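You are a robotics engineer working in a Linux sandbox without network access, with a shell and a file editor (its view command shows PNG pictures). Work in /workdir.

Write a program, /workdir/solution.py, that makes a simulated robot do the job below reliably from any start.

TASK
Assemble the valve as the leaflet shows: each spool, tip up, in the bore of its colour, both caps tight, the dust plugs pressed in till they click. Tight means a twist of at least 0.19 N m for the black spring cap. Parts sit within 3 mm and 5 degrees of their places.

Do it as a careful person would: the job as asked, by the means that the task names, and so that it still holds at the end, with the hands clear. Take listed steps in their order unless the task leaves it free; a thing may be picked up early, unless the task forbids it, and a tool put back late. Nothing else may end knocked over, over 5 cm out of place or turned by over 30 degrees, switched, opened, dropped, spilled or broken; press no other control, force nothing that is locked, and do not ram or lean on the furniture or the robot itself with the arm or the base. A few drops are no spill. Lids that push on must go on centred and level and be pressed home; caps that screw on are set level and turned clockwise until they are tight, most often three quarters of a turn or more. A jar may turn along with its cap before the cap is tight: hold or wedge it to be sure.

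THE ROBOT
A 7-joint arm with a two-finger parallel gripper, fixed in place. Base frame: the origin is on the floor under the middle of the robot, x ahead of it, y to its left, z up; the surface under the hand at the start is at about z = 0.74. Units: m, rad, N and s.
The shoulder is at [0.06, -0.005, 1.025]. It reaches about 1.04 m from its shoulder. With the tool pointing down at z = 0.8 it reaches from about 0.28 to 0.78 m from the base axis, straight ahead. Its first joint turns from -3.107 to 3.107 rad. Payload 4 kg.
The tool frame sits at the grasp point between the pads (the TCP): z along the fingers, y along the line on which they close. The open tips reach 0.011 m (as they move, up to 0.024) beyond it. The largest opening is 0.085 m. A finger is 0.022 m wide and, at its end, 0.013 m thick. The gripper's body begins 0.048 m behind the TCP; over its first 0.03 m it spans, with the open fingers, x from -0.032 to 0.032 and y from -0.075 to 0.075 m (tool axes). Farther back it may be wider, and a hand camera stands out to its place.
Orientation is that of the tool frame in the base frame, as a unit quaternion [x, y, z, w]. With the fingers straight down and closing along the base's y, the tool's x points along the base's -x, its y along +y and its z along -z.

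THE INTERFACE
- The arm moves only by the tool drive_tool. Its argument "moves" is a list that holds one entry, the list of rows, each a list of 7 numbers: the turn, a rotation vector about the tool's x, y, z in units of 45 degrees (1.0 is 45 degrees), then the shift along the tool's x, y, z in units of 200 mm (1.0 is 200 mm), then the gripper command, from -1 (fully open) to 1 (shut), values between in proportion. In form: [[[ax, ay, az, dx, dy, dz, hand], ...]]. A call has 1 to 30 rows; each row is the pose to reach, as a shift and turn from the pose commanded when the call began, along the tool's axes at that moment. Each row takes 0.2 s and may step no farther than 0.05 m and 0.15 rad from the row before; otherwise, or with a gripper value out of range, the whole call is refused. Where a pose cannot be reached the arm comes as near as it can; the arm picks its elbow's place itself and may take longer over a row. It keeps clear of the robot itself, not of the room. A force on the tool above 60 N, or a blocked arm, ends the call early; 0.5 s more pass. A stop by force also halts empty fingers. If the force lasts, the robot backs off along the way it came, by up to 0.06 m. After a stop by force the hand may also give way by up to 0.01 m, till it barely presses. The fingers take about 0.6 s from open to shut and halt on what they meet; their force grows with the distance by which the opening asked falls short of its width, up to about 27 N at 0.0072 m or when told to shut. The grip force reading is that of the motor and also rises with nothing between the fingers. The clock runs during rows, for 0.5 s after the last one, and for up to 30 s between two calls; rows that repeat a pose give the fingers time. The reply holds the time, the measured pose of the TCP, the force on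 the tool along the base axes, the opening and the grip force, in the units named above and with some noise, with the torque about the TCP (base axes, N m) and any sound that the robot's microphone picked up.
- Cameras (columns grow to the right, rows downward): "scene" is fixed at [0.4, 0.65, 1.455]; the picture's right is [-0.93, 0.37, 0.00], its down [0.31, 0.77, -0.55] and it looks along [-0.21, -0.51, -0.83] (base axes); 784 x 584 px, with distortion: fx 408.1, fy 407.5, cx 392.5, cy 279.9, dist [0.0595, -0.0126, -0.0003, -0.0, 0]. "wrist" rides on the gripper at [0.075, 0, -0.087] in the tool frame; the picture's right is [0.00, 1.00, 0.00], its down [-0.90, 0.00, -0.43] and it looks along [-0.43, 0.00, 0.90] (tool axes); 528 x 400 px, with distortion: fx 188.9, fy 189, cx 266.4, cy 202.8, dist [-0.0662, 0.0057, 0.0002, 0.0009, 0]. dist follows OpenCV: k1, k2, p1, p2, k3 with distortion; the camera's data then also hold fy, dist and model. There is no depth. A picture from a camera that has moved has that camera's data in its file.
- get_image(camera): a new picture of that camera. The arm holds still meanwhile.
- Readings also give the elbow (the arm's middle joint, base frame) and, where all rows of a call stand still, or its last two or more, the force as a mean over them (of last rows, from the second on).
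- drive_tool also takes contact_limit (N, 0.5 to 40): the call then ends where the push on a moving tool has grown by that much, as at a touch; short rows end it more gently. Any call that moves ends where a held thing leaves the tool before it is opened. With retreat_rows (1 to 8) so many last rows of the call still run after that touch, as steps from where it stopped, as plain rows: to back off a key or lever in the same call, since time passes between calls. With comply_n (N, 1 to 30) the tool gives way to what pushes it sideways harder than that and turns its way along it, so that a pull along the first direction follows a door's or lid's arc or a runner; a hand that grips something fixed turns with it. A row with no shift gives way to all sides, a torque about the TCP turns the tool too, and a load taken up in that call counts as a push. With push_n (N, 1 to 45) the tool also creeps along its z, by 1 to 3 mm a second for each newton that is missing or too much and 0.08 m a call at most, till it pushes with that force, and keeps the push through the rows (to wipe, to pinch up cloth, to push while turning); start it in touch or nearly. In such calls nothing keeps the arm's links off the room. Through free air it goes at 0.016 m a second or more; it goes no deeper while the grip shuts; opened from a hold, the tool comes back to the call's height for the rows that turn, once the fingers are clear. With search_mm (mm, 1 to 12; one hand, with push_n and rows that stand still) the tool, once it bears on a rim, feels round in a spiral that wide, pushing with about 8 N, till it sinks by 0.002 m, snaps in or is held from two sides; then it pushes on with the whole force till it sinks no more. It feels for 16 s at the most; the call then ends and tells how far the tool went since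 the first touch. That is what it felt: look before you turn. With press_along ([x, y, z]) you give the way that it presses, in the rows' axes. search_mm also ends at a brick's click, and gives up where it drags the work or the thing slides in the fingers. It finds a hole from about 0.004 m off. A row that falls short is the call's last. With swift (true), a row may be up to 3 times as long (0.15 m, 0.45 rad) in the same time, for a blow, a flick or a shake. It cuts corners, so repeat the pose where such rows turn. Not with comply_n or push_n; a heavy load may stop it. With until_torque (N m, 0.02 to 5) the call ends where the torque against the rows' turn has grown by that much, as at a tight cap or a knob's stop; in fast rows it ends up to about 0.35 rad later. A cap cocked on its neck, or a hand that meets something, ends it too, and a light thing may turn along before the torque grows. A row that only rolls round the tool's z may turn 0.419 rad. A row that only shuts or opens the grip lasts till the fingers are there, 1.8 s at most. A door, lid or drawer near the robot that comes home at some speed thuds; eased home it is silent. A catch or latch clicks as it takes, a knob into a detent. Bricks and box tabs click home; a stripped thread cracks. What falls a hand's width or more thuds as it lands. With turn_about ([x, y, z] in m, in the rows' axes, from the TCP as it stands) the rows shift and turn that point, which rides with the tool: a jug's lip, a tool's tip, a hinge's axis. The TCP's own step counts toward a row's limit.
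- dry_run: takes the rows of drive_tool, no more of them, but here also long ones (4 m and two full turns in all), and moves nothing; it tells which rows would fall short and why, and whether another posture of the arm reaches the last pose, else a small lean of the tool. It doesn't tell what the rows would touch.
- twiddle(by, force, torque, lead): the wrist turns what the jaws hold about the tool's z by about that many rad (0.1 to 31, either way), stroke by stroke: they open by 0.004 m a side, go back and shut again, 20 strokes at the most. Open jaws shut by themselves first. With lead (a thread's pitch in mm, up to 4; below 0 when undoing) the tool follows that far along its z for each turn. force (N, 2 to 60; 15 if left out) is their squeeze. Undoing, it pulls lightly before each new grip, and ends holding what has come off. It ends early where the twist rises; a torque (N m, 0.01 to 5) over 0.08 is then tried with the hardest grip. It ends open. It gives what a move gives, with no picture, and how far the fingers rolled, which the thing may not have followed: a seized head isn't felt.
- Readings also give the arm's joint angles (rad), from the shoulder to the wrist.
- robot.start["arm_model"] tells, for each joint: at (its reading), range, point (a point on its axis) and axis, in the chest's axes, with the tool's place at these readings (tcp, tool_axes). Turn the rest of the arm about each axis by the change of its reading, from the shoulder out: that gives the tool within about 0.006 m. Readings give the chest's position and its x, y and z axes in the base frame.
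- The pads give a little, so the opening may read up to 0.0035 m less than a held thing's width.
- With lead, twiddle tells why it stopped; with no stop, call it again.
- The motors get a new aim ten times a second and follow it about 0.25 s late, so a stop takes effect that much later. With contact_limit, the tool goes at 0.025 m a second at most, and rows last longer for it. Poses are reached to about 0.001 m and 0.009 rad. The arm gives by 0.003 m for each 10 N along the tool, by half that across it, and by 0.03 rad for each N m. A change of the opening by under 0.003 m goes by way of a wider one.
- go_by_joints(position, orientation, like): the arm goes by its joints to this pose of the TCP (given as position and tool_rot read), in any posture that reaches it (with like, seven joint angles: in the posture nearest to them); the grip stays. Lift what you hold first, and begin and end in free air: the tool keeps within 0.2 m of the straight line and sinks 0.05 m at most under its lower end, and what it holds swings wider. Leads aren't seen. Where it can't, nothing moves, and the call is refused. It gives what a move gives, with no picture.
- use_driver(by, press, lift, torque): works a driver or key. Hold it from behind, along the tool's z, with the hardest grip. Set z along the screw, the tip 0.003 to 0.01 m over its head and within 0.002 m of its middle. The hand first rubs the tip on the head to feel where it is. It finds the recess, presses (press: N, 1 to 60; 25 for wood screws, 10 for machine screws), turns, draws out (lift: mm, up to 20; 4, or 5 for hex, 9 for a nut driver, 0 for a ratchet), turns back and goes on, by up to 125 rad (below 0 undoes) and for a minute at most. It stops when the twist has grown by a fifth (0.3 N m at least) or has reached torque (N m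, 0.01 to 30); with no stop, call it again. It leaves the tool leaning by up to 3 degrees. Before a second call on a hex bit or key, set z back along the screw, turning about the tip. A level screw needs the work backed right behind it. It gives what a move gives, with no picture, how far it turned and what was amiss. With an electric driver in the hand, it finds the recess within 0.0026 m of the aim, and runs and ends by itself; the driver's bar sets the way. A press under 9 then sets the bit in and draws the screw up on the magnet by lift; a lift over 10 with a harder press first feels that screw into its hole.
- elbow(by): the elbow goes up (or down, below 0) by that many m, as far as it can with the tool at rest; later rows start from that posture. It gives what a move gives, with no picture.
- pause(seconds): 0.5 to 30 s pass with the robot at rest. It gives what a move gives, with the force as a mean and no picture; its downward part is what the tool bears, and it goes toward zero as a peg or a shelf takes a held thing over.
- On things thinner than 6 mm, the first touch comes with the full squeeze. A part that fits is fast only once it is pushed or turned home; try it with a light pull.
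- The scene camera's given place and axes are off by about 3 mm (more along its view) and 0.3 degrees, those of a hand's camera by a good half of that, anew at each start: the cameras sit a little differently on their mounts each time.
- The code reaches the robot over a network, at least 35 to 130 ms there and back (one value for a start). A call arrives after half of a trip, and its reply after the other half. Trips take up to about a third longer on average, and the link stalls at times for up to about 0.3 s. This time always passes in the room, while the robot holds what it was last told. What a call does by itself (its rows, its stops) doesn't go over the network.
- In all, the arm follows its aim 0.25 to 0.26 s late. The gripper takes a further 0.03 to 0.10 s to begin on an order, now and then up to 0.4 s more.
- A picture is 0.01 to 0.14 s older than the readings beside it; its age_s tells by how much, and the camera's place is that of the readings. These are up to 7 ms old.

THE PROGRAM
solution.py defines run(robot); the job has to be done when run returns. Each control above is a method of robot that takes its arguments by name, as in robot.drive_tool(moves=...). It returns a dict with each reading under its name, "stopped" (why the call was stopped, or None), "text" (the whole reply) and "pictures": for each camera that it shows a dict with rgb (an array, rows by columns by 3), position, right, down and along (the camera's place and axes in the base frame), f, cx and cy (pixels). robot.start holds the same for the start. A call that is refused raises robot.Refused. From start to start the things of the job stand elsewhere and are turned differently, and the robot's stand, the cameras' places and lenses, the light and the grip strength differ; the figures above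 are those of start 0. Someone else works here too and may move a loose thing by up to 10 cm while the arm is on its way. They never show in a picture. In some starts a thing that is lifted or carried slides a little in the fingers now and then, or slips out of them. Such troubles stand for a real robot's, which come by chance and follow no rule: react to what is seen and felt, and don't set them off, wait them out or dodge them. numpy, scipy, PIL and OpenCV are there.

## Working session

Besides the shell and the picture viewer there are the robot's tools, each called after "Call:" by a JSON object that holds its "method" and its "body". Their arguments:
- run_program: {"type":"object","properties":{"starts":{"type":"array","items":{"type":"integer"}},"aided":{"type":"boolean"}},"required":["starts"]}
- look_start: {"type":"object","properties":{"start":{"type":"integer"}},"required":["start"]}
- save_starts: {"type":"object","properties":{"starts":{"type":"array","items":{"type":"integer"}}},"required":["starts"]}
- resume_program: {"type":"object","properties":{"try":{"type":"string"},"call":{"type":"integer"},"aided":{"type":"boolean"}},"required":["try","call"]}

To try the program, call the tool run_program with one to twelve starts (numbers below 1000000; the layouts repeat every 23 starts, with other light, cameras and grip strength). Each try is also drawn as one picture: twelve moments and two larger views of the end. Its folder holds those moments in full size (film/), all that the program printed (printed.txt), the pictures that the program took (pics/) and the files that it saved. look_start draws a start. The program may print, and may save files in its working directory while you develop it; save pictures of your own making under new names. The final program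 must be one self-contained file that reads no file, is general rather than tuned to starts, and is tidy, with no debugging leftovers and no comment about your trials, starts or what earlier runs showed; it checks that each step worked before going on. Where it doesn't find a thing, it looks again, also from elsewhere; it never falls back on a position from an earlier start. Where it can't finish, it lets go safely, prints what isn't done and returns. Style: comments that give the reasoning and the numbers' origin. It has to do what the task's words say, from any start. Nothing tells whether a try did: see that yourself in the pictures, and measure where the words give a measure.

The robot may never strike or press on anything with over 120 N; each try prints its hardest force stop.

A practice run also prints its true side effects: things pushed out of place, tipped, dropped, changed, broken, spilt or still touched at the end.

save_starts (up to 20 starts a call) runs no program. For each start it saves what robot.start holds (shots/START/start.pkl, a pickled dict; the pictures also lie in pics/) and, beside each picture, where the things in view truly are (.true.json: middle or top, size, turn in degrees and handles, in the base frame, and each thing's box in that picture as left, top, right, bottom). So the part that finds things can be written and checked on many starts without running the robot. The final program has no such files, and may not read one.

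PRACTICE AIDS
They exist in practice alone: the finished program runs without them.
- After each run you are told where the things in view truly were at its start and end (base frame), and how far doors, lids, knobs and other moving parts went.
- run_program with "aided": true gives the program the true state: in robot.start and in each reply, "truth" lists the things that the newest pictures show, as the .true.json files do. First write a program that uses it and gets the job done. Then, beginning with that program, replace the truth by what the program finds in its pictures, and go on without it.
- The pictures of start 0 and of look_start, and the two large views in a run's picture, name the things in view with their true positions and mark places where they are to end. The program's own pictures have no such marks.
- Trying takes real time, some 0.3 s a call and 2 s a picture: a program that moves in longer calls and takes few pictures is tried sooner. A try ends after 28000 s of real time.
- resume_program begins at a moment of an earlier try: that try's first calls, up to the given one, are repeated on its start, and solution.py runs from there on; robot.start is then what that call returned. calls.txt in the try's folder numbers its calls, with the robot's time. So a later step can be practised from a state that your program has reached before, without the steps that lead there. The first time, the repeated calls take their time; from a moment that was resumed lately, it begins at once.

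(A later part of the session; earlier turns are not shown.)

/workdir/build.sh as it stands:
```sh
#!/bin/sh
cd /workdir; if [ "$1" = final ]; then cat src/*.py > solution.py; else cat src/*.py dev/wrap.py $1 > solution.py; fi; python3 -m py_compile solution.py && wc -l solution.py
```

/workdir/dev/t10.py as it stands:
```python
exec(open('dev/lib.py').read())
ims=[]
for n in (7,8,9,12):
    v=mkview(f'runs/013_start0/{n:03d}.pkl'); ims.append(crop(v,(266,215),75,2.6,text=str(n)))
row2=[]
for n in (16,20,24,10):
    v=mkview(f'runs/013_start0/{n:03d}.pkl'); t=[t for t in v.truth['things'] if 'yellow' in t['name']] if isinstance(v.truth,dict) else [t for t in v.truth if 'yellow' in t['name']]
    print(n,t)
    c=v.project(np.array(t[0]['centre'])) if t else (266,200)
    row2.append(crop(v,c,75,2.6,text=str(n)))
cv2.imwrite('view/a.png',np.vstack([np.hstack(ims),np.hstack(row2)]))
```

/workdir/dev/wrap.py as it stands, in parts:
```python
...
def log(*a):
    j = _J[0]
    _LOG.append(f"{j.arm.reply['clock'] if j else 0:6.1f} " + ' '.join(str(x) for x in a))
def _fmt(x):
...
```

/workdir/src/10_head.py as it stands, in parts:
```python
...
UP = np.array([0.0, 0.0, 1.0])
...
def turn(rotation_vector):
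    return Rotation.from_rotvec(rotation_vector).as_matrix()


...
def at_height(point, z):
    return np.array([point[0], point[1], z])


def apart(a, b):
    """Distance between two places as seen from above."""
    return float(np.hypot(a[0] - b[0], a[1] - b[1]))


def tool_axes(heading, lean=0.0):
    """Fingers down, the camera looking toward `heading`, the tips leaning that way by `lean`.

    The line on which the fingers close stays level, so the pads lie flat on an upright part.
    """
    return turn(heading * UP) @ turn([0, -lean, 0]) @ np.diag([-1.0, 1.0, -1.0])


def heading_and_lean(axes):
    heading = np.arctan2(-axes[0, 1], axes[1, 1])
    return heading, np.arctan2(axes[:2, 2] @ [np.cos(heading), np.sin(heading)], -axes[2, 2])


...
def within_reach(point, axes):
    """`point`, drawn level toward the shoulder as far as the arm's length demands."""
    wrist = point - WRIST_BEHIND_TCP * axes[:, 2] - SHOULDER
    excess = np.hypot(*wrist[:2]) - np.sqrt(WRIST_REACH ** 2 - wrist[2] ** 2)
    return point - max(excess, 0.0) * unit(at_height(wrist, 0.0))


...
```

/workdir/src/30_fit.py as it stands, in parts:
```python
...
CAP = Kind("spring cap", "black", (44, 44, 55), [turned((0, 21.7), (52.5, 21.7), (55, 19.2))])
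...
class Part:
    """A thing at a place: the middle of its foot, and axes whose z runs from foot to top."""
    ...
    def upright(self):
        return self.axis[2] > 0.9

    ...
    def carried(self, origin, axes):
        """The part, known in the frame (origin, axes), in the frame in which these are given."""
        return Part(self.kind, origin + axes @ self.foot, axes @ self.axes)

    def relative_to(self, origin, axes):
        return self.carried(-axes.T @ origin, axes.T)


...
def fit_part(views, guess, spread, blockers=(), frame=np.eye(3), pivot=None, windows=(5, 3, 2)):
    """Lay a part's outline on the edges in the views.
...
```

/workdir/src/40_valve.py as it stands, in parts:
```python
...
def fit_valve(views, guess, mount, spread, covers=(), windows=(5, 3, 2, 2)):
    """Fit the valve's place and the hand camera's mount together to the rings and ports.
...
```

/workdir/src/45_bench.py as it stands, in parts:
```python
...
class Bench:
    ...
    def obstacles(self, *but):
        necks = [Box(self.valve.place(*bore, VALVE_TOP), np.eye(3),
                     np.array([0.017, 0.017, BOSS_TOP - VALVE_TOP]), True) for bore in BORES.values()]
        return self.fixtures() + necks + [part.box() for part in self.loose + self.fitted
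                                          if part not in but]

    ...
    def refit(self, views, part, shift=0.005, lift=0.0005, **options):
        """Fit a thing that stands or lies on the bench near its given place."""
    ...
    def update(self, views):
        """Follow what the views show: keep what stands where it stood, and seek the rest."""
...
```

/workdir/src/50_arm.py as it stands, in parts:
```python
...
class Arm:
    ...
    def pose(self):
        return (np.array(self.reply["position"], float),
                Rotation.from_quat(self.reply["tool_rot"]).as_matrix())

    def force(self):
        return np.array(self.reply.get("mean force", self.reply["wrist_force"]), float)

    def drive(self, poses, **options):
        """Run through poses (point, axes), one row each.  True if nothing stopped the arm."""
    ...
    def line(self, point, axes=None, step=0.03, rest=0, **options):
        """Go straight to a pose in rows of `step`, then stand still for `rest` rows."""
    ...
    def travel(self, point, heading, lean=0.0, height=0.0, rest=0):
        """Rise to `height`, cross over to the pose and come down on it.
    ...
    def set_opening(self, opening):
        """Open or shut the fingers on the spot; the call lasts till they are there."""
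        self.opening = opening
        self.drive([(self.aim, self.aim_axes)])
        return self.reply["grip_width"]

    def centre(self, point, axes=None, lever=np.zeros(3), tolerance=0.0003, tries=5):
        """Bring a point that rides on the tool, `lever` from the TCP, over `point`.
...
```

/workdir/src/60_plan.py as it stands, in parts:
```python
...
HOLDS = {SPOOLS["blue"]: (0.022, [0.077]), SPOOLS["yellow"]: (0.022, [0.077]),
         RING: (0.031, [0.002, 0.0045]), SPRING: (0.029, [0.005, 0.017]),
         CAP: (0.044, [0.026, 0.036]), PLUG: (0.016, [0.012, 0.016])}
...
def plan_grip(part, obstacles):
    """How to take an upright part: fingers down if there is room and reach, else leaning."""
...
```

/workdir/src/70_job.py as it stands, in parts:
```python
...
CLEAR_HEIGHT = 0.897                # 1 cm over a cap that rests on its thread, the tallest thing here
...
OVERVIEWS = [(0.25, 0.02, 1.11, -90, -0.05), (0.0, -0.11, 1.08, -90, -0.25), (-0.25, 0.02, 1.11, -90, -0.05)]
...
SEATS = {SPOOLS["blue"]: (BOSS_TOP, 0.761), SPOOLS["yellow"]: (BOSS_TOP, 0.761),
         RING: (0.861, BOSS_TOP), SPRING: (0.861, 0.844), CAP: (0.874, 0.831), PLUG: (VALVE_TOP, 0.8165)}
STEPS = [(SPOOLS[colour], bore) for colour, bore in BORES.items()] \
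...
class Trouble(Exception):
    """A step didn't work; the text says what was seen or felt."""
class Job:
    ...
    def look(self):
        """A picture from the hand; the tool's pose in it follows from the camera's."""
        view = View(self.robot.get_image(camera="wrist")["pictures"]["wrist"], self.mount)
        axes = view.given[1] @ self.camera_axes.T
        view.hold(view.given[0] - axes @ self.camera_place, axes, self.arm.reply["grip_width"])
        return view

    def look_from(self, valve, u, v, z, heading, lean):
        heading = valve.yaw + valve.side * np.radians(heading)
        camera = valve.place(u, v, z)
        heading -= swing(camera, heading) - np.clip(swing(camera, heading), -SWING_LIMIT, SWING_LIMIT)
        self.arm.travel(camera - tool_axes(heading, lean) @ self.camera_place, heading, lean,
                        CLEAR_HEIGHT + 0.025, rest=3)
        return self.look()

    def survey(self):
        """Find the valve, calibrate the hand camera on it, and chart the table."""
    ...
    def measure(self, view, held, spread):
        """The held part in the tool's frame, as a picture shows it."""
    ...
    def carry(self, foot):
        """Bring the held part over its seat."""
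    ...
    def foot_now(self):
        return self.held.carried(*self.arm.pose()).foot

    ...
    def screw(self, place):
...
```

View /workdir/view/a.png

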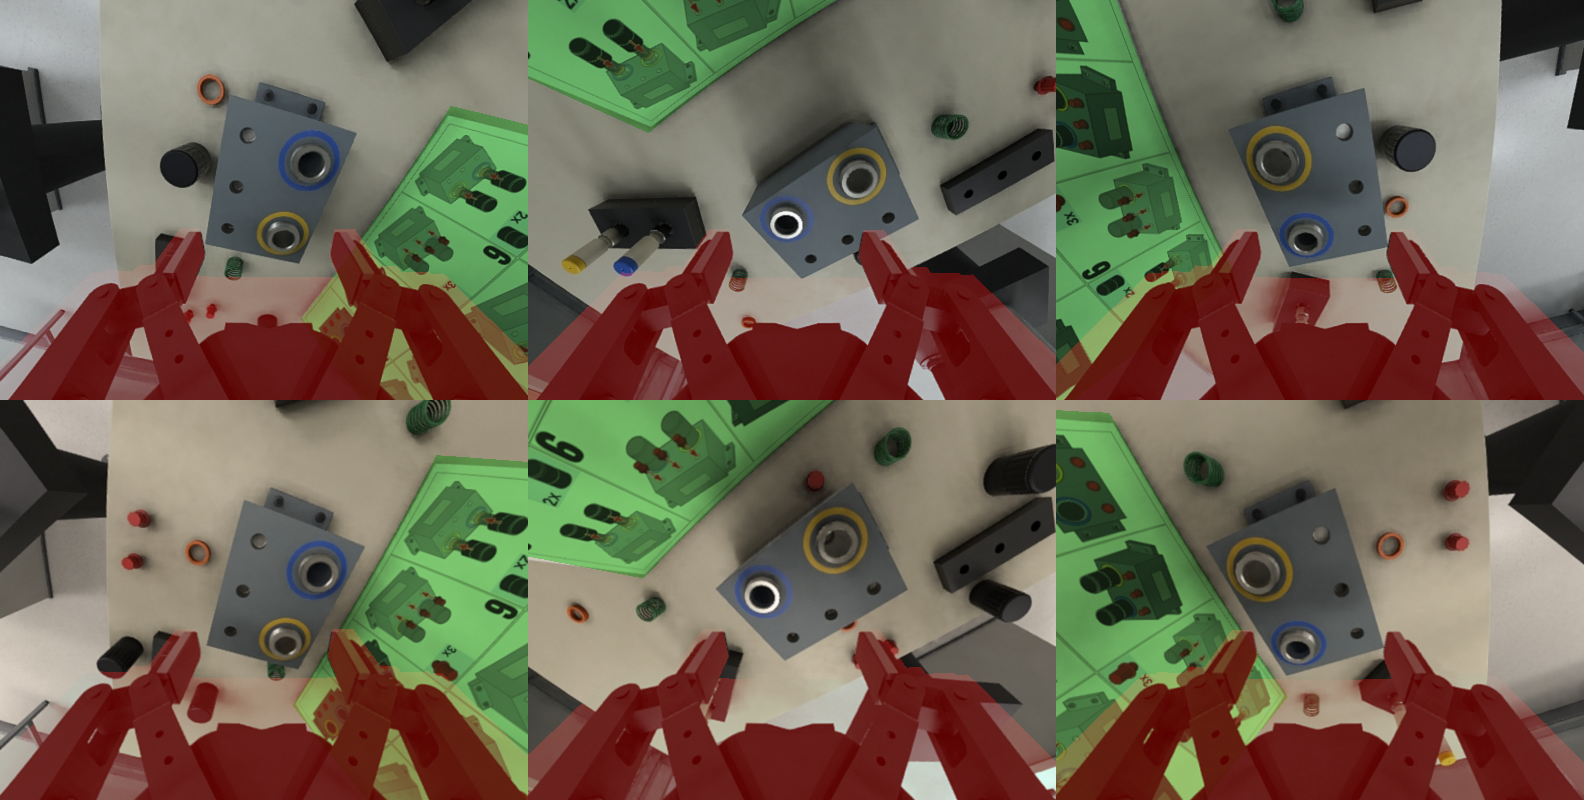

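```bash
cd /workdir && sed -i 's/for n in (16,20,24,10)/for n in (14,20,24,10)/; s/row2.append(crop(v,c,75,2.6/row2.append(crop(v,np.clip(c,0,[528,400]),75,2.6/' dev/t10.py && python3 dev/t10.py >/dev/null
```

```text
(no output)
```

View /workdir/view/a.png

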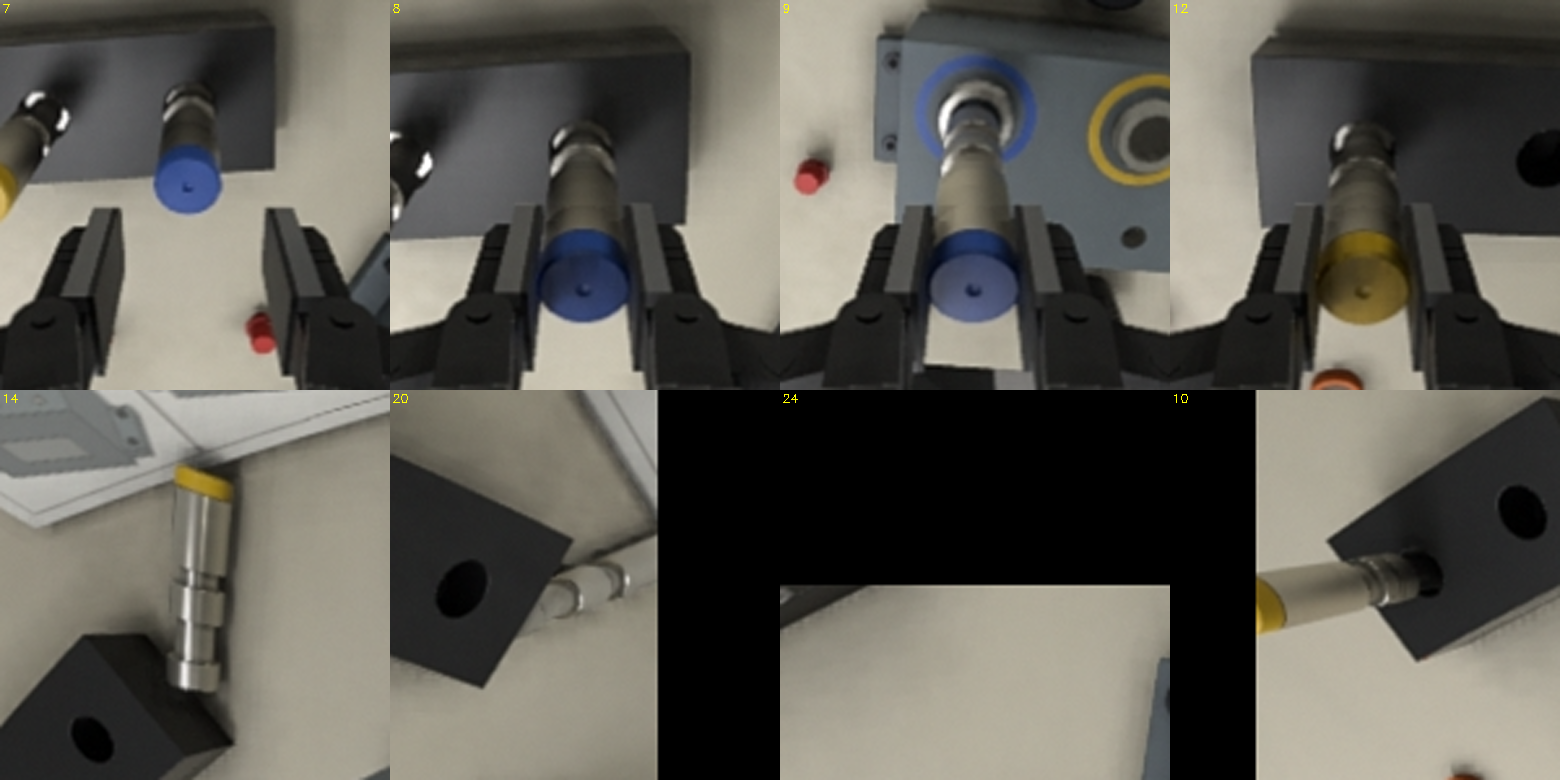

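```bash
cd /workdir && cp src/70_job.py dev/70_job_draft.py && cat > dev/x1.py <<'E'

# ---- experiment: search_mm insertion with deliberate offsets
def _take(self, kind):
    arm, bench = self.arm, self.bench
    for _ in range(4):
        parts = [part for part in bench.loose if part.kind is kind and part.upright()]
        if not parts:
            bench.update([self.look_from(bench.valve, *p) for p in OVERVIEWS])
            parts = [part for part in bench.loose if part.kind is kind and part.upright()]
            if not parts: raise Trouble(f"no {kind.name} in sight")
        part = min(parts, key=lambda part: apart(part.foot, bench.valve.middle))
        grip = plan_grip(part, bench.obstacles(part))
        arm.opening = grip.opening
        above = at_height(grip.point, max(CLEAR_HEIGHT, grip.point[2] + 0.05))
        arm.travel(above, grip.heading, grip.lean, CLEAR_HEIGHT + 0.025, rest=3)
        before = part.foot
        log('STAGE hover'); bench.update([self.look()])
        if not (part in bench.loose and apart(part.foot, before) < 0.004): log('MOVED at hover'); continue
        point = grip.point + part.foot - before
        axes = tool_axes(grip.heading, grip.lean)
        poses = [(within_reach(at_height(point, z), axes), axes) for z in np.arange(arm.aim[2] - 0.01, point[2] + 0.012, -0.01)]
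        if not (arm.drive(poses, contact_limit=6) and arm.line(point, step=0.004, contact_limit=6)):
            log('TOUCH'); arm.line(above, rest=2); bench.update([self.look()]); continue
        arm.centre(point, tolerance=0.0008, tries=2)
        log('STAGE open'); view = self.look(); now = bench.refit([view], part, 0.002); log('  preclose', _fmt(now), _fmt(part))
        width = arm.set_opening(0.0)
        if abs(width - HOLDS[kind][0]) < 0.005: break
        log('EMPTY'); arm.set_opening(grip.opening); arm.line(above, rest=2); bench.update([self.look()])
    else: raise Trouble('no grip')
    log('STAGE shut'); view = self.look()
    held = part.relative_to(view.tcp, view.tool)
    self.held = Part(kind, held.foot * [1, 0, 1], held.axes); log('  held', _fmt(self.held))
    self.measure(view, self.held, [0.002, 0.0005, 0.0002, 0, 0, 0])
    bench.loose.remove(part)
    arm.line(arm.aim + 0.03 * UP, step=0.006)
_K = [0]
def _fit(self, kind, place):
    arm, bench = self.arm, self.bench
    mouth, home = SEATS[kind]
    self.target = bench.valve.place(*place, mouth)
    self.carry(bench.valve.place(*place, home))
    if arm.reply['grip_width'] < 0.008: self.held = None; log('DROPPED'); raise Trouble('dropped')
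    for attempt in range(3):
        log('STAGE seat'); view = self.look()
        self.measure(view, self.held, [0.001, 0.0005, 0.002, 0, 0, 0])
        fit_valve([view], bench.valve, self.mount, [0] * 6 + [0.0004, 0.0004, 0], bench.fitted + [self.held.carried(view.tcp, view.tool)], (3, 2))
        heading = heading_and_lean(arm.aim_axes)[0]
        axes = tool_axes(heading, -np.arctan2(self.held.axis[0], -self.held.axis[2]))
        _K[0] += 1; a = _K[0] * 2.4 + self.mount[0] * 1e4
        offset = turn(heading * UP) @ [np.cos(a), np.sin(a), 0] * (0.002 if attempt == 0 and kind is not CAP and int(self.mount[1] * 1e6) % 2 else 0)
        log('OFFSET', (offset @ turn(heading * UP)) * 1e3)
        arm.centre(self.target + offset + 0.002 * UP, axes, self.held.foot, 0.0007, 2)
        along = (arm.aim_axes.T @ -UP).tolist()
        arm.drive([(arm.aim, arm.aim_axes)] * 5, push_n=10, search_mm=4, press_along=along)
        arm.aim = arm.pose()[0] - UP * arm.force()[2] * 0.0003
        log('  keys', [k for k in arm.reply if k not in self.robot.start], arm.reply['stopped'], 'above home', (self.foot_now()[2] - home) * 1e3)
        arm.line(arm.pose()[0] * UP + arm.aim * [1, 1, 0], rest=3); arm.aim = at_height(arm.aim, arm.pose()[0][2])
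        log('STAGE in'); view = self.look()
        self.measure(view, self.held, [0.001, 0.0005, 0.002, 0, 0, 0])
        fit_valve([view], bench.valve, self.mount, [0] * 6 + [0.001, 0.001, 0], bench.fitted + [self.held.carried(view.tcp, view.tool)], (3, 2))
        if self.foot_now()[2] < home + 0.003: break
        log('FAILED'); arm.line(arm.aim + (mouth + 0.012 - self.foot_now()[2]) * UP, step=0.006, rest=3)
    else: raise Trouble('not in')
    if kind is CAP: self.screw(place)
    arm.set_opening(HOLDS[kind][0] + 0.010)
    self.held = None
    arm.line(within_reach(at_height(arm.aim, max(CLEAR_HEIGHT + 0.025, arm.aim[2] + 0.035)), arm.aim_axes), step=0.012, rest=2)
    log('STAGE released'); view = self.look()
    part = fit_part([view], Part(kind, bench.valve.place(*place, 0.825 if kind is CAP else home)), [0.001, 0.001, 0.003, 0, 0, 0])
    log('  result', _fmt(part), (part.foot - bench.valve.place(*place, home)) * 1e3)
    bench.fitted.append(Part(kind, bench.valve.place(*place, home)))
def _go(self):
    self.survey()
    for kind, place in STEPS:
        log('=====', kind.name)
        try: _take(self, kind); _fit(self, kind, place)
        except Trouble as t:
            log('TROUBLE', t)
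            if self.held is not None: return
            self.arm.set_opening(0.06)
            self.bench.update([self.look_from(self.bench.valve, *p) for p in OVERVIEWS])
            try: _take(self, kind); _fit(self, kind, place)
            except Trouble as t:
                log('TROUBLE', t)
                if self.held is not None: return
Job.run = _go
E
./build.sh dev/x1.py
```

```text
1252 solution.py
```

Call:
{"method": "run_program", "body": {"starts": [1,5,6,7,8,12,13,14,15,16], "aided": true}}

```text
start 1: the program ran to its end; ended at 741 s after 269 calls; force stops 0; side effects: none; picture: runs/014_start1/film.png
truly, at the start (base frame, m): blue-tipped spool middle [0.198, 0.763, 0.803], turned -40.0 degrees; orange wiper ring middle [0.047, 0.581, 0.744], turned -124.0 degrees; green spring middle [-0.011, 0.657, 0.755], turned 158.0 degrees; yellow-tipped spool middle [0.144, 0.808, 0.803], turned -40.0 degrees; orange wiper ring middle [0.132, 0.634, 0.744], turned 54.0 degrees; green spring middle [0.312, 0.738, 0.755], turned -155.0 degrees; black spring cap middle [0.46, 0.433, 0.767], turned 59.0 degrees; black spring cap middle [0.562, 0.319, 0.767], turned -166.0 degrees; red dust plug middle [0.495, 0.207, 0.752], turned 78.0 degrees; red dust plug middle [0.248, 0.466, 0.752], turned -100.0 degrees; red dust plug middle [0.323, 0.405, 0.752], turned 106.0 degrees; dust plug rack middle [0.392, 0.322, 0.749], turned -45.0 degrees
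truly, at the end (base frame, m): green spring middle [-0.011, 0.659, 0.755], turned 158.0 degrees; black spring cap middle [0.31, 0.607, 0.853], turned 84.0 degrees; black spring cap middle [0.367, 0.551, 0.853], turned -133.0 degrees; red dust plug middle [0.332, 0.504, 0.829], turned 114.0 degrees; red dust plug middle [0.264, 0.572, 0.829], turned -97.0 degrees; red dust plug middle [0.298, 0.538, 0.829], turned 63.0 degrees; dust plug rack middle [0.392, 0.322, 0.749], turned -45.0 degrees; leaflet middle [0.592, 0.732, 0.873], turned -57.0 degrees; graded spool pallet middle [0.171, 0.785, 0.757], turned -40.0 degrees

start 5: the program ran to its end; ended at 735 s after 288 calls; force stops 0; side effects: none; picture: runs/014_start5/film.png
truly, at the start (base frame, m): blue-tipped spool middle [0.663, 0.383, 0.803], turned -123.0 degrees; orange wiper ring middle [0.483, 0.247, 0.744], turned 16.0 degrees; green spring middle [0.56, -0.002, 0.755], turned -150.0 degrees; yellow-tipped spool middle [0.701, 0.441, 0.803], turned -123.0 degrees; orange wiper ring middle [0.398, 0.464, 0.744], turned 170.0 degrees; green spring middle [0.516, 0.38, 0.755], turned 94.0 degrees; black spring cap middle [0.658, -0.149, 0.767], turned -123.0 degrees; black spring cap middle [0.474, 0.161, 0.767], turned 7.0 degrees; red dust plug middle [0.537, -0.131, 0.752], turned 110.0 degrees; red dust plug middle [0.493, -0.165, 0.752], turned 72.0 degrees; red dust plug middle [0.447, -0.196, 0.752], turned -3.0 degrees
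truly, at the end (base frame, m): black spring cap middle [0.599, 0.13, 0.853], turned -92.0 degrees; black spring cap middle [0.599, 0.21, 0.853], turned 18.0 degrees; red dust plug middle [0.541, 0.218, 0.829], turned 149.0 degrees; red dust plug middle [0.541, 0.17, 0.829], turned 105.0 degrees; red dust plug middle [0.473, -0.136, 0.75], turned 144.0 degrees; dust plug rack middle [0.455, -0.05, 0.749], turned -90.0 degrees; leaflet middle [0.843, 0.083, 0.873], turned -97.0 degrees

start 6: the program ran to its end; ended at 297 s after 128 calls; force stops 0; side effects: vv spring1 is still touched; picture: runs/014_start6/film.png
truly, at the start (base frame, m): blue-tipped spool middle [0.513, 0.415, 0.803], turned -108.0 degrees; orange wiper ring middle [0.374, 0.513, 0.744], turned -66.0 degrees; green spring middle [0.297, 0.46, 0.755], turned 109.0 degrees; yellow-tipped spool middle [0.535, 0.482, 0.803], turned -108.0 degrees; orange wiper ring middle [0.334, 0.387, 0.744], turned -41.0 degrees; green spring middle [0.296, 0.196, 0.755], turned 90.0 degrees; black spring cap middle [0.383, 0.131, 0.767], turned -36.0 degrees; black spring cap middle [0.333, -0.175, 0.767], turned -120.0 degrees; red dust plug middle [0.477, -0.037, 0.752], turned 18.0 degrees; red dust plug middle [0.354, 0.242, 0.752], turned -18.0 degrees; red dust plug middle [0.57, 0.119, 0.752], turned -60.0 degrees; dust plug rack middle [0.355, -0.05, 0.749], turned -90.0 degrees
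truly, at the end (base frame, m): blue-tipped spool middle [0.499, 0.21, 0.811], turned -96.0 degrees; orange wiper ring middle [0.499, 0.13, 0.839], turned -113.0 degrees; green spring middle [0.297, 0.46, 0.755], turned 109.0 degrees; yellow-tipped spool middle [0.499, 0.13, 0.811], turned -136.0 degrees; orange wiper ring middle [0.499, 0.21, 0.839], turned -71.0 degrees; green spring middle [0.497, 0.212, 0.882], turned 69.0 degrees; black spring cap middle [0.383, 0.131, 0.767], turned -36.0 degrees; black spring cap middle [0.333, -0.175, 0.767], turned -120.0 degrees; red dust plug middle [0.477, -0.037, 0.752], turned 18.0 degrees; red dust plug middle [0.354, 0.242, 0.752], turned -18.0 degrees; red dust plug middle [0.57, 0.119, 0.752], turned -60.0 degrees; graded spool pallet middle [0.524, 0.449, 0.757], turned -108.0 degrees; leaflet middle [0.776, 0.147, 0.873], turned -87.0 degrees; dust plug rack middle [0.355, -0.05, 0.749], turned -90.0 degrees

start 7: the program ran to its end; ended at 258 s after 114 calls; force stops 0; side effects: vv seal0 is still touched; picture: runs/014_start7/film.png
truly, at the start (base frame, m): blue-tipped spool middle [0.169, 0.637, 0.803], turned -39.0 degrees; orange wiper ring middle [0.249, 0.826, 0.744], turned -38.0 degrees; green spring middle [0.294, 0.644, 0.755], turned 159.0 degrees; yellow-tipped spool middle [0.114, 0.68, 0.803], turned -39.0 degrees; orange wiper ring middle [0.078, 0.561, 0.744], turned 169.0 degrees; green spring middle [0.13, 0.423, 0.755], turned -33.0 degrees; black spring cap middle [0.42, 0.42, 0.767], turned 126.0 degrees; black spring cap middle [0.509, 0.179, 0.767], turned -20.0 degrees; red dust plug middle [0.311, 0.234, 0.752], turned -180.0 degrees; red dust plug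 middle [0.496, 0.27, 0.752], turned 28.0 degrees; red dust plug middle [0.22, 0.41, 0.752], turned -39.0 degrees; dust plug rack middle [0.357, 0.286, 0.749], turned -45.0 degrees
truly, at the end (base frame, m): blue-tipped spool middle [0.275, 0.572, 0.811], turned -45.0 degrees; orange wiper ring middle [0.328, 0.518, 0.877], turned -43.0 degrees; green spring middle [0.294, 0.644, 0.755], turned 159.0 degrees; yellow-tipped spool middle [0.332, 0.516, 0.811], turned -58.0 degrees; orange wiper ring middle [0.275, 0.572, 0.839], turned 176.0 degrees; green spring middle [0.13, 0.423, 0.755], turned -33.0 degrees; black spring cap middle [0.42, 0.42, 0.767], turned 126.0 degrees; black spring cap middle [0.509, 0.179, 0.767], turned -20.0 degrees; red dust plug middle [0.311, 0.234, 0.752], turned -180.0 degrees; red dust plug middle [0.496, 0.27, 0.752], turned 28.0 degrees; graded spool pallet middle [0.141, 0.658, 0.757], turned -39.0 degrees; dust plug rack middle [0.357, 0.286, 0.749], turned -45.0 degrees; leaflet middle [0.591, 0.698, 0.873], turned -47.0 degrees

start 8: the program ran to its end; ended at 729 s after 277 calls; force stops 0; side effects: none; picture: runs/014_start8/film.png
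truly, at the start (base frame, m): blue-tipped spool middle [0.375, 0.633, 0.803], turned -68.0 degrees; orange wiper ring middle [0.273, 0.527, 0.744], turned 133.0 degrees; green spring middle [0.244, 0.328, 0.755], turned -32.0 degrees; yellow-tipped spool middle [0.349, 0.698, 0.803], turned -68.0 degrees; orange wiper ring middle [0.306, 0.364, 0.744], turned -141.0 degrees; green spring middle [0.137, 0.497, 0.755], turned -91.0 degrees; black spring cap middle [0.31, 0.251, 0.767], turned -64.0 degrees; black spring cap middle [0.703, 0.212, 0.767], turned -119.0 degrees; red dust plug middle [0.545, 0.341, 0.752], turned 115.0 degrees; red dust plug middle [0.688, 0.36, 0.752], turned -79.0 degrees; red dust plug middle [0.528, 0.21, 0.752], turned -95.0 degrees; dust plug rack middle [0.463, 0.18, 0.749], turned -45.0 degrees
truly, at the end (base frame, m): black spring cap middle [0.381, 0.466, 0.853], turned -45.0 degrees; black spring cap middle [0.438, 0.409, 0.853], turned -86.0 degrees; red dust plug middle [0.334, 0.431, 0.829], turned 137.0 degrees; red dust plug middle [0.402, 0.363, 0.829], turned -62.0 degrees; red dust plug middle [0.368, 0.397, 0.829], turned -69.0 degrees; dust plug rack middle [0.463, 0.18, 0.749], turned -45.0 degrees; graded spool pallet middle [0.362, 0.666, 0.757], turned -68.0 degrees; leaflet middle [0.648, 0.649, 0.873], turned -45.0 degrees

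start 12: the program ran to its end; ended at 518 s after 186 calls; force stops 0; side effects: vv cap1 is still touched; picture: runs/014_start12/film.png
truly, at the start (base frame, m): blue-tipped spool middle [0.164, 0.676, 0.803], turned -56.0 degrees; orange wiper ring middle [-0.065, 0.586, 0.744], turned -167.0 degrees; green spring middle [0.257, 0.347, 0.755], turned -39.0 degrees; yellow-tipped spool middle [0.125, 0.734, 0.803], turned -56.0 degrees; orange wiper ring middle [0.211, 0.603, 0.744], turned -25.0 degrees; green spring middle [0.296, 0.594, 0.755], turned 74.0 degrees; black spring cap middle [0.331, 0.53, 0.767], turned -103.0 degrees; black spring cap middle [0.434, 0.28, 0.767], turned 140.0 degrees; red dust plug middle [0.606, 0.274, 0.752], turned 15.0 degrees; red dust plug middle [0.511, 0.172, 0.752], turned -5.0 degrees; red dust plug middle [0.458, 0.408, 0.752], turned 37.0 degrees
truly, at the end (base frame, m): orange wiper ring middle [0.331, 0.444, 0.839], turned 162.0 degrees; green spring middle [0.331, 0.444, 0.859], turned -16.0 degrees; black spring cap middle [0.275, 0.501, 0.853], turned -72.0 degrees; black spring cap middle [0.332, 0.446, 0.905], turned 162.0 degrees; red dust plug middle [0.606, 0.274, 0.752], turned 15.0 degrees; red dust plug middle [0.511, 0.172, 0.752], turned -5.0 degrees; red dust plug middle [0.458, 0.408, 0.752], turned 37.0 degrees; leaflet middle [0.51, 0.642, 0.873], turned -49.0 degrees; dust plug rack middle [0.357, 0.216, 0.749], turned -45.0 degrees; graded spool pallet middle [0.145, 0.705, 0.757], turned -56.0 degrees

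start 13: the program ran to its end; ended at 646 s after 235 calls; force stops 0; side effects: none; picture: runs/014_start13/film.png
truly, at the start (base frame, m): blue-tipped spool middle [0.237, 0.554, 0.803], turned -43.0 degrees; orange wiper ring middle [0.292, 0.397, 0.744], turned 175.0 degrees; green spring middle [0.505, 0.238, 0.755], turned -9.0 degrees; yellow-tipped spool middle [0.185, 0.601, 0.803], turned -43.0 degrees; orange wiper ring middle [0.379, 0.715, 0.744], turned 81.0 degrees; green spring middle [0.135, 0.442, 0.755], turned -153.0 degrees; black spring cap middle [0.623, 0.315, 0.767], turned 90.0 degrees; black spring cap middle [0.316, 0.32, 0.767], turned 128.0 degrees; red dust plug middle [0.608, 0.21, 0.752], turned 95.0 degrees; red dust plug middle [0.587, 0.154, 0.752], turned 23.0 degrees; red dust plug middle [0.445, 0.094, 0.752], turned -83.0 degrees
truly, at the end (base frame, m): black spring cap middle [0.473, 0.374, 0.853], turned 107.0 degrees; black spring cap middle [0.416, 0.431, 0.853], turned 130.0 degrees; red dust plug middle [0.37, 0.395, 0.829], turned 127.0 degrees; red dust plug middle [0.404, 0.361, 0.829], turned 53.0 degrees; red dust plug middle [0.438, 0.327, 0.829], turned -57.0 degrees; dust plug rack middle [0.498, 0.145, 0.749], turned -45.0 degrees; graded spool pallet middle [0.211, 0.578, 0.757], turned -43.0 degrees; leaflet middle [0.717, 0.584, 0.873], turned -45.0 degrees

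start 14: the program ran to its end; ended at 706 s after 253 calls; force stops 0; side effects: none; picture: runs/014_start14/film.png
truly, at the start (base frame, m): blue-tipped spool middle [0.195, 0.542, 0.803], turned -9.0 degrees; orange wiper ring middle [0.262, 0.782, 0.744], turned 128.0 degrees; green spring middle [0.3, 0.638, 0.755], turned 162.0 degrees; yellow-tipped spool middle [0.126, 0.553, 0.803], turned -9.0 degrees; orange wiper ring middle [0.32, 0.347, 0.744], turned -144.0 degrees; green spring middle [0.536, 0.357, 0.755], turned 52.0 degrees; black spring cap middle [0.543, 0.209, 0.767], turned 121.0 degrees; black spring cap middle [0.397, 0.148, 0.767], turned -116.0 degrees; red dust plug middle [0.289, 0.267, 0.752], turned -116.0 degrees; red dust plug middle [0.491, 0.431, 0.752], turned 1.0 degrees; red dust plug middle [0.253, 0.31, 0.752], turned 26.0 degrees; dust plug rack middle [0.463, 0.18, 0.749], turned -45.0 degrees
truly, at the end (base frame, m): black spring cap middle [0.381, 0.466, 0.853], turned 156.0 degrees; black spring cap middle [0.438, 0.409, 0.853], turned -91.0 degrees; red dust plug middle [0.402, 0.363, 0.829], turned -119.0 degrees; red dust plug middle [0.334, 0.431, 0.829], turned 21.0 degrees; red dust plug middle [0.368, 0.397, 0.829], turned 20.0 degrees; dust plug rack middle [0.463, 0.18, 0.749], turned -45.0 degrees; leaflet middle [0.566, 0.565, 0.873], turned -45.0 degrees; graded spool pallet middle [0.16, 0.547, 0.757], turned -9.0 degrees

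start 15: the program ran to its end; ended at 709 s after 273 calls; force stops 0; side effects: none; picture: runs/014_start15/film.png
truly, at the start (base frame, m): blue-tipped spool middle [0.261, 0.725, 0.803], turned -15.0 degrees; orange wiper ring middle [0.126, 0.648, 0.744], turned 153.0 degrees; green spring middle [0.101, 0.45, 0.755], turned 127.0 degrees; yellow-tipped spool middle [0.193, 0.743, 0.803], turned -15.0 degrees; orange wiper ring middle [0.188, 0.509, 0.744], turned -46.0 degrees; green spring middle [0.234, 0.385, 0.755], turned -108.0 degrees; black spring cap middle [0.559, 0.369, 0.767], turned -124.0 degrees; black spring cap middle [0.467, 0.501, 0.767], turned -98.0 degrees; red dust plug middle [0.611, 0.252, 0.752], turned -93.0 degrees; red dust plug middle [0.646, 0.336, 0.752], turned -178.0 degrees; red dust plug middle [0.501, 0.19, 0.752], turned 91.0 degrees; dust plug rack middle [0.392, 0.251, 0.749], turned -45.0 degrees; graded spool pallet middle [0.227, 0.734, 0.757], turned -15.0 degrees
truly, at the end (base frame, m): black spring cap middle [0.367, 0.48, 0.853], turned -100.0 degrees; black spring cap middle [0.31, 0.537, 0.853], turned -76.0 degrees; red dust plug middle [0.332, 0.434, 0.829], turned -76.0 degrees; red dust plug middle [0.264, 0.501, 0.829], turned -145.0 degrees; red dust plug middle [0.298, 0.467, 0.829], turned 131.0 degrees; dust plug rack middle [0.392, 0.251, 0.749], turned -45.0 degrees; leaflet middle [0.584, 0.654, 0.873], turned -43.0 degrees; graded spool pallet middle [0.227, 0.734, 0.757], turned -15.0 degrees

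start 16: the program ran to its end; ended at 677 s after 241 calls; force stops 0; side effects: none; picture: runs/014_start16/film.png
truly, at the start (base frame, m): blue-tipped spool middle [0.207, 0.607, 0.803], turned -76.0 degrees; orange wiper ring middle [0.088, 0.752, 0.744], turned -36.0 degrees; green spring middle [0.522, 0.493, 0.755], turned -66.0 degrees; yellow-tipped spool middle [0.19, 0.675, 0.803], turned -76.0 degrees; orange wiper ring middle [0.042, 0.682, 0.744], turned -140.0 degrees; green spring middle [0.284, 0.484, 0.755], turned 154.0 degrees; black spring cap middle [0.311, 0.413, 0.767], turned -152.0 degrees; black spring cap middle [0.557, 0.443, 0.767], turned -125.0 degrees; red dust plug middle [0.458, 0.444, 0.752], turned -123.0 degrees; red dust plug middle [0.511, 0.352, 0.752], turned 153.0 degrees; red dust plug middle [0.551, 0.372, 0.752], turned -38.0 degrees; dust plug rack middle [0.463, 0.322, 0.749], turned -45.0 degrees
truly, at the end (base frame, m): black spring cap middle [0.381, 0.607, 0.853], turned -148.0 degrees; black spring cap middle [0.438, 0.551, 0.853], turned -108.0 degrees; red dust plug middle [0.334, 0.572, 0.829], turned -33.0 degrees; red dust plug middle [0.368, 0.538, 0.829], turned 175.0 degrees; red dust plug middle [0.402, 0.504, 0.829], turned -21.0 degrees; dust plug rack middle [0.463, 0.322, 0.749], turned -45.0 degrees; graded spool pallet middle [0.198, 0.641, 0.757], turned -76.0 degrees; leaflet middle [0.701, 0.706, 0.873], turned -54.0 degrees
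```

```bash
cd /workdir && for s in 1 5 6 7 8 12 13 14 15 16; do echo "#### $s"; grep -E "=====|OFFSET|push_n|FAILED|DROPPED|MOVED|EMPTY|TOUCH|TROUBLE|left the tool|Traceback" runs/014_start$s/log.txt | sed -E "s/\{'push_n.*\} z[0-9.]+ err\[[^]]*\]//; s/ +/ /g; s/^ ?[0-9.]+ //" | awk '/=====/{printf "\n%s ",$2$3; next}{printf "%s; ",$0}' | cut -c1-420 | sed -E 's/OFFSET \[ ?-?0\. -?0\. -?0\. ?\]; //g; s/d5 //g'; done | head -70
```

```text
#### 1

bluespool foot[ -1.81 0.45 -74.65] Fh[0.67 0.24 1.29] w0.0215 stopped in row 5: it sank and bears again, or is h the tool went since the first touch: [0.0, -0.001, -0.0002]; 
yellowspool foot[ -0.58 0.61 -75.01] Fh[ 0.28 -0.07 -1.01] w0.0221 stopped in row 5: it sank and bears again, or is h the tool went since the first touch: [-0.0003, -0.0007, -0.0151]; 
wiperring foot[ -0.77 0.4 -28.74] Fh[ 0.06 -0.33 7.1 ] w0.0306 the tool went since the first touch: [0.0, 0.0006, -0.0024]; 
wiperring foot[ -0.2 0.6 -28.33] Fh[ 0.28 -0.27 7.2 ] w0.0301 the tool went since the first touch: [0.0004, -0.0005, -0.0022]; 
spring foot[ -3.06 -0.21 -21.05] Fh[0.1 0.98 7.16] w0.0279 the tool went since the first touch: [0.0002, 0.0028, -0.0029]; 
spring TOUCH; TOUCH; TOUCH; TOUCH; TROUBLE no grip; TOUCH; TOUCH; TOUCH; TOUCH; TROUBLE no grip; 
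springcap foot[ 0.85 0.38 -44.15] Fh[-0.29 0.07 5.59] w0.0423 the tool went since the first touch: [-0.0008, -0.0019, -0.0014]; 
springcap foot[ 0.04 0.64 -43.49] Fh[0.89 0.54 4.63] w0.0423 stopped in row 5: it sank and bears again, or is h the tool went since the first touch: [0.0001, 0.0002, -0.0007]; 
dustplug foot[-0.47 0.83 -9.57] Fh[0.54 0.17 3.76] w0.0155 stopped in row 5: it sank and bears again, or is h the tool went since the first touch: [0.0002, -0.0003, -0.0007] | heard: snap; 
dustplug foot[-0.31 0.66 -9.24] Fh[0.43 0.69 3.92] w0.0159 stopped in row 5: it sank and bears again, or is h the tool went since the first touch: [0.0003, 0.0, -0.0007] | heard: snap; 
dustplug foot[-0.59 0.6 -9. ] Fh[-0.03 0.11 3.91] w0.016 stopped in row 5: it sank and bears again, or is h the tool went since the first touch: [0.0002, 0.0003, -0.0007] | heard: snap; 
#### 5

bluespool OFFSET [1.96 0.41 0. ]; foot[ 0.24 -0.21 -74.65] Fh[-0.34 -0.07 1.31] w0.0217 stopped in row 5: it sank and bears again, or is h the tool went since the first touch: [-0.0003, -0.0005, 0.0]; 
yellowspool OFFSET [-1.72 1.02 0. ]; foot[ 1.78 -0.2 -75.21] Fh[0.12 0.47 2.53] w0.0222 stopped in row 5: it sank and bears again, or is h the tool went since the first touch: [-0.0039, 0.0001, -0.0741]; 
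wiperring EMPTY; OFFSET [ 0.58 -1.91 0. ]; foot[ 1.43 0.15 -26.26] Fh[0.29 0.45 7.15] w0.031 the tool went since the first touch: [-0.0006, -0.0013, 0.0]; 
wiperring OFFSET [0.86 1.8 0. ]; foot[ 2.58 -0.21 -26.63] Fh[0.05 0.25 5.97] w0.0309 stopped in row 5: it sank and bears again, or is h the tool went since the first touch: [-0.0024, 0.0018, -0.0259]; 
spring OFFSET [-1.86 -0.75 0. ]; foot[ 0.98 1. -17.06] Fh[ 0.95 -0.31 5.94] w0.0288 stopped in row 5: it sank and bears again, or is h the tool went since the first touch: [-0.0032, -0.0029, -0.0169]; 
spring OFFSET [ 1.87 -0.7 0. ]; foot[ 1.72 0.84 -17.7 ] Fh[1.27 0.65 6.36] w0.0285 stopped in row 5: it sank and bears again, or is h the tool went since the first touch: [-0.001, -0.0022, 0.0002]; 
springcap foot[ 0.6 0.07 -43.7 ] Fh[ 1.07 -0.09 3.36] w0.0435 stopped in row 5: it sank and bears again, or is h the tool went since the first touch: [-0.0004, -0.0001, 0.0]; 
springcap foot[ -0.03 -0.09 -42.86] Fh[ 0.2 -0.25 5.89] w0.0426 the tool went since the first touch: [-0.0003, -0.0002, -0.0001]; 
dustplug OFFSET [1.7 1.06 0. ]; foot[ 0.89 -0.14 -7.65] Fh[-0. -1.26 4.45] w0.0157 stopped in row 5: it sank and bears again, or is h the tool went since the first touch: [0.0001, 0.0007, -0.0008] | heard: snap; 
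dustplug OFFSET [-1.97 0.37 0. ]; foot[ 1.09 -0.09 -8.82] Fh[0.41 0.48 6.58] w0.016 stopped in row 5: it sank and bears again, or is h the tool went since the first touch: [-0.0032, -0.0005, -0.0084] | heard: snap; 
dustplug d26 z0.9356 err[ -49.17 -165.49 61.72] F[-0.8 -0.2 -0.3] w0.0001 stopped in row 14: the held thing left the tool; t heard: thud; DROPPED; TROUBLE dropped; TOUCH; EMPTY; TOUCH; EMPTY; TROUBLE no grip; 
#### 6

bluespool OFFSET [2. 0. 0.]; foot[ 0.41 -0.52 -74.54] Fh[-0.64 -0.58 3.1 ] w0.022 the tool went since the first touch: [-0.0001, 0.0007, -0.0001]; 
yellowspool OFFSET [-1.48 1.35 0. ]; foot[ 2.97 -0.87 -74.86] Fh[ 0.39 -0.01 1.48] w0.0215 stopped in row 5: it sank and bears again, or is h the tool went since the first touch: [-0.0042, 0.0013, -0.0741]; 
wiperring OFFSET [ 0.18 -1.99 0. ]; foot[ 0.81 -1.02 -25.61] Fh[1.24 1.23 6.02] w0.031 stopped in row 5: it sank and bears again, or is h the tool went since the first touch: [-0.001, -0.0009, 0.0002]; 
wiperring OFFSET [1.22 1.59 0. ]; foot[ 0.83 -0.15 -26.65] Fh[ 1.13 -0.31 5.31] w0.0309 stopped in row 5: it sank and bears again, or is h the tool went since the first touch: [-0.0005, 0.0023, -0.0259]; 
spring OFFSET [-1.97 -0.35 0. ]; foot[ 1.16 0.13 -8.16] Fh[2.15 0.4 6.97] w0.0279 the tool went since the first touch: [-0.0025, -0.0018, -0.0005]; FAILED; foot[ 1.32 -1.79 -8.05] Fh[ 0.81 -0.79 7.48] w0.0279 the tool went since the first touch: [-0.0021, 0.0018, 0.0]; FAILED; foot[ -0.41 -1.49 -12.52] Fh[-0.34 -0.65 7.6 ] w0.0276 the tool went since the first touch: [-0
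#### 7

bluespool foot[ 1.95 -1.09 -74.72] Fh[ 0.57 -0.61 0.99] w0.0217 stopped in row 5: it sank and bears again, or is h the tool went since the first touch: [-0.0006, -0.0016, -0.0741]; 
yellowspool foot[ -0.81 -0.45 -74.86] Fh[ 0.68 -0.54 0.95] w0.022 stopped in row 5: it sank and bears again, or is h the tool went since the first touch: [-0.0004, -0.001, 0.0]; 
wiperring EMPTY; foot[ 1.43 -0.29 -27.47] Fh[ 0.81 -0.71 6.18] w0.03 stopped in row 5: it sank and bears again, or is h the tool went since the first touch: [-0.0005, -0.0013, -0.0005]; 
wiperring foot[ 0.73 -0.26 -9.68] Fh[ 1.8 -0.19 4.55] w0.0307 stopped in row 5: it sank and bears again, or is h the tool went since the first touch: [-0.0006, -0.0012, -0.0078]; FAILED; foot[-2.2 -1.19 -5.96] Fh[ 0.71 -0.36 7.75] w0.0305 the tool went since the first touch: [-0.0007, 0.0011, -0.0036]; FAILED; foot[-1.13 -1.05 -6.46] Fh[-0.91 0.36 7.63
#### 8

bluespool OFFSET [0.98 1.75 0. ]; foot[ 0.15 -0.78 -74.3 ] Fh[ 0.25 -0.06 1.6 ] w0.0213 stopped in row 5: it sank and bears again, or is h the tool went since the first touch: [-0.0032, 0.0023, -0.0741]; 
yellowspool OFFSET [-1.9 -0.63 0. ]; foot[ -1.38 -0.63 -35.63] Fh[0.78 0.41 3.43] w0.0216 stopped in row 5: it sank and bears again, or is h the tool went since the first touch: [-0.0027, -0.0005, -0.0352]; FAILED; foot[ -1.95 -0.52 -36.43] Fh[-0.23 -0.19 3.24] w0.0216 stopped in row 5: it sank and bears again, or is h the tool went since the first touch: [-0.0018, 0.0007, -0.0354]; FAILED; O
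wiperring OFFSET [-0.66 -1.89 0. ]; foot[ -0.15 -0.29 -26.53] Fh[0.35 0.23 7.1 ] w0.0297 the tool went since the first touch: [0.0006, -0.0013, -0.001]; 
wiperring OFFSET [1.76 0.95 0. ]; foot[ 0.46 -0.22 -26.21] Fh[ 0.06 -0.41 4.64] w0.0309 stopped in row 5: it sank and bears again, or is h the tool went since the first touch: [-0.0003, 0.0017, -0.0259]; 
spring OFFSET [-1.94 0.49 0. ]; foot[ -0.89 -0.32 -13.89] Fh[ 2.79 -0.59 6.27] w0.0282 stopped in row 5: it sank and bears again, or is h the tool went since the first touch: [-0.0009, -0.0008, -0.0152]; FAILED; foot[ 0.6 -1.07 -14.68] Fh[-0.16 -0.13 7.22] w0.0282 the tool went since the first touch: [-0.0014, -0.0011, -0.0008]; 
spring OFFSET [0.32 1.97 0. ]; foot[ 0.33 -0.1 -17.65] Fh[ 0.78 -0.02 5.38] w0.0282 stopped in row 5: it sank and bears again, or is h the tool went since the first touch: [-0.0018, 0.0009, -0.0171]; 
springcap d20 z0.8373 err[ -70.26 -213.81 -96.69] F[-1.1 0.1 -0.4] w0.0 stopped in row 3: the held thing left the tool; th ; DROPPED; TROUBLE dropped; foot[ -0.75 -0.66 -42.8 ] Fh[ 0. -0.77 5.88] w0.0424 the tool went since the first touch: [-0.0002, -0.0002, -0.0005]; 
springcap foot[ -0.67 -0.94 -43.32] Fh[ 0.32 -0.55 5.98] w0.0424 the tool went since the first touch: [-0.0001, -0.0001, -0.0007]; 
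dustplug OFFSET [-1.37 1.45 0. ]; foot[ 0.04 -0.67 -8.95] Fh[0.11 0.29 6.9 ] w0.0157 stopped in row 5: it sank and bears again, or is h the tool went since the first touch: [-0.0029, -0.0005, -0.0085] | heard: snap; 
dustplug OFFSET [ 0.03 -2. 0. ]; foot[ 0.11 -1.01 -8.8 ] Fh[1.06 1.76 4.49] w0.0156 stopped in row 5: it sank and bears again, or is h the tool went since the first touch: [0.0005, -0.0007, -0.0008] | heard: snap; 
dustplug OFFSET [1.33 1.5 0. ]; foot[-0.05 -0.78 -9.02] Fh[-0.4 0.28 6.51] w0.0159 stopped in row 5: it sank and bears again, or is h the tool went since the first touch: [-0.0016, 0.0021, -0.0085] | heard: snap; 
#### 12

bluespool foot[ -1.17 0.26 -73.94] Fh[ 0.54 -0.54 1.26] w0.0216 stopped in row 5: it sank and bears again, or is h the tool went since the first touch: [-0.0003, -0.0007, 0.0]; 
yellowspool foot[ 1.36 0.01 -73.76] Fh[0.29 0.27 1.8 ] w0.0219 stopped in row 5: it sank and bears again, or is h the tool went since the first touch: [-0.0003, -0.0016, -0.0739]; 
wiperring foot[ 0.89 0.53 -25.95] Fh[ 1.73 -0.47 5.75] w0.0303 stopped in row 5: it sank and bears again, or is h the tool went since the first touch: [-0.0005, -0.0013, 0.0]; 
wiperring foot[ 0.85 0.3 -26.64] Fh[1.12 0.33 5.98] w0.0309 stopped in row 5: it sank and bears again, or is h the tool went since the first touch: [-0.0003, -0.0014, 0.0001]; 
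spring foot[ 1.15 0.5 -17.08] Fh[ 1.19 -0.01 6.19] w0.0278 stopped in row 5: it sank and bears again, or is h the tool went since the first touch: [0.0001, -0.0023, 0.0003]; 
spring foot[ 0.95 -0.08 -17.31] Fh[0.5 0.34 6.12] w0.028 stopped in row 5: it sank and bears again, or is h the tool went since the first touch: [-0.0011, -0.0011, 0.0002]; 
springcap foot[ 1.29 -0.24 -43.15] Fh[0.12 0.23 5.71] w0.0427 the tool went since the first touch: [-0.0005, -0.0013, -0.0003]; 
springcap foot[ -0.04 0.12 -39.16] Fh[-0.12 -0.2 5.99] w0.0423 the tool went since the first touch: [-0.0001, -0.0002, -0.0002]; FAILED; foot[ 0.14 0.24 -39.46] Fh[-0.13 -0.27 6.01] w0.0423 the tool went since the first touch: [-0.0001, -0.0002, -0.0003]; FAILED; foot[ 0.48 -0.15 -39.56] Fh[-0.21 -0.28 6.05] w0.0423 the tool went since the first touch:
#### 13

bluespool OFFSET [ 1.81 -0.85 0. ]; foot[ 1.27 -0.4 -74.27] Fh[-1.5 0.37 0.92] w0.0214 stopped in row 5: it sank and bears again, or is h the tool went since the first touch: [0.0004, 0.0004, 0.0]; 
yellowspool OFFSET [-0.76 1.85 0. ]; foot[ -0.64 -0.34 -74.82] Fh[0.23 0.31 1.7 ] w0.022 stopped in row 5: it sank and bears again, or is h the tool went since the first touch: [-0.0019, 0.0014, -0.074]; 
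wiperring OFFSET [-0.69 -1.88 0. ]; foot[ -0.11 -0.71 -26.08] Fh[0.26 1.29 6.23] w0.0298 stopped in row 5: it sank and bears again, or is h the tool went since the first touch: [-0.0004, -0.0011, -0.0002]; 
wiperring OFFSET [1.78 0.92 0. ]; foot[ 0.01 -0.85 -25.71] Fh[0.66 0.42 4.88] w0.0303 stopped in row 5: it sank and bears again, or is h the tool went since the first touch: [-0.0006, 0.0024, -0.0259]; 
spring OFFSET [-1.93 0.52 0. ]; foot[ 0.18 -0.04 -18.04] Fh[ 1.45 -0.69 6.23] w0.0286 stopped in row 5: it sank and bears again, or is h the tool went since the first touch: [-0.0016, -0.0018, 0.0001]; 
spring OFFSET [ 1.07 -1.69 0. ]; foot[ -0.7 -1.45 -17.84] Fh[-0.17 0.88 7.39] w0.0283 the tool went since the first touch: [0.0013, 0.0014, -0.0003]; 
```

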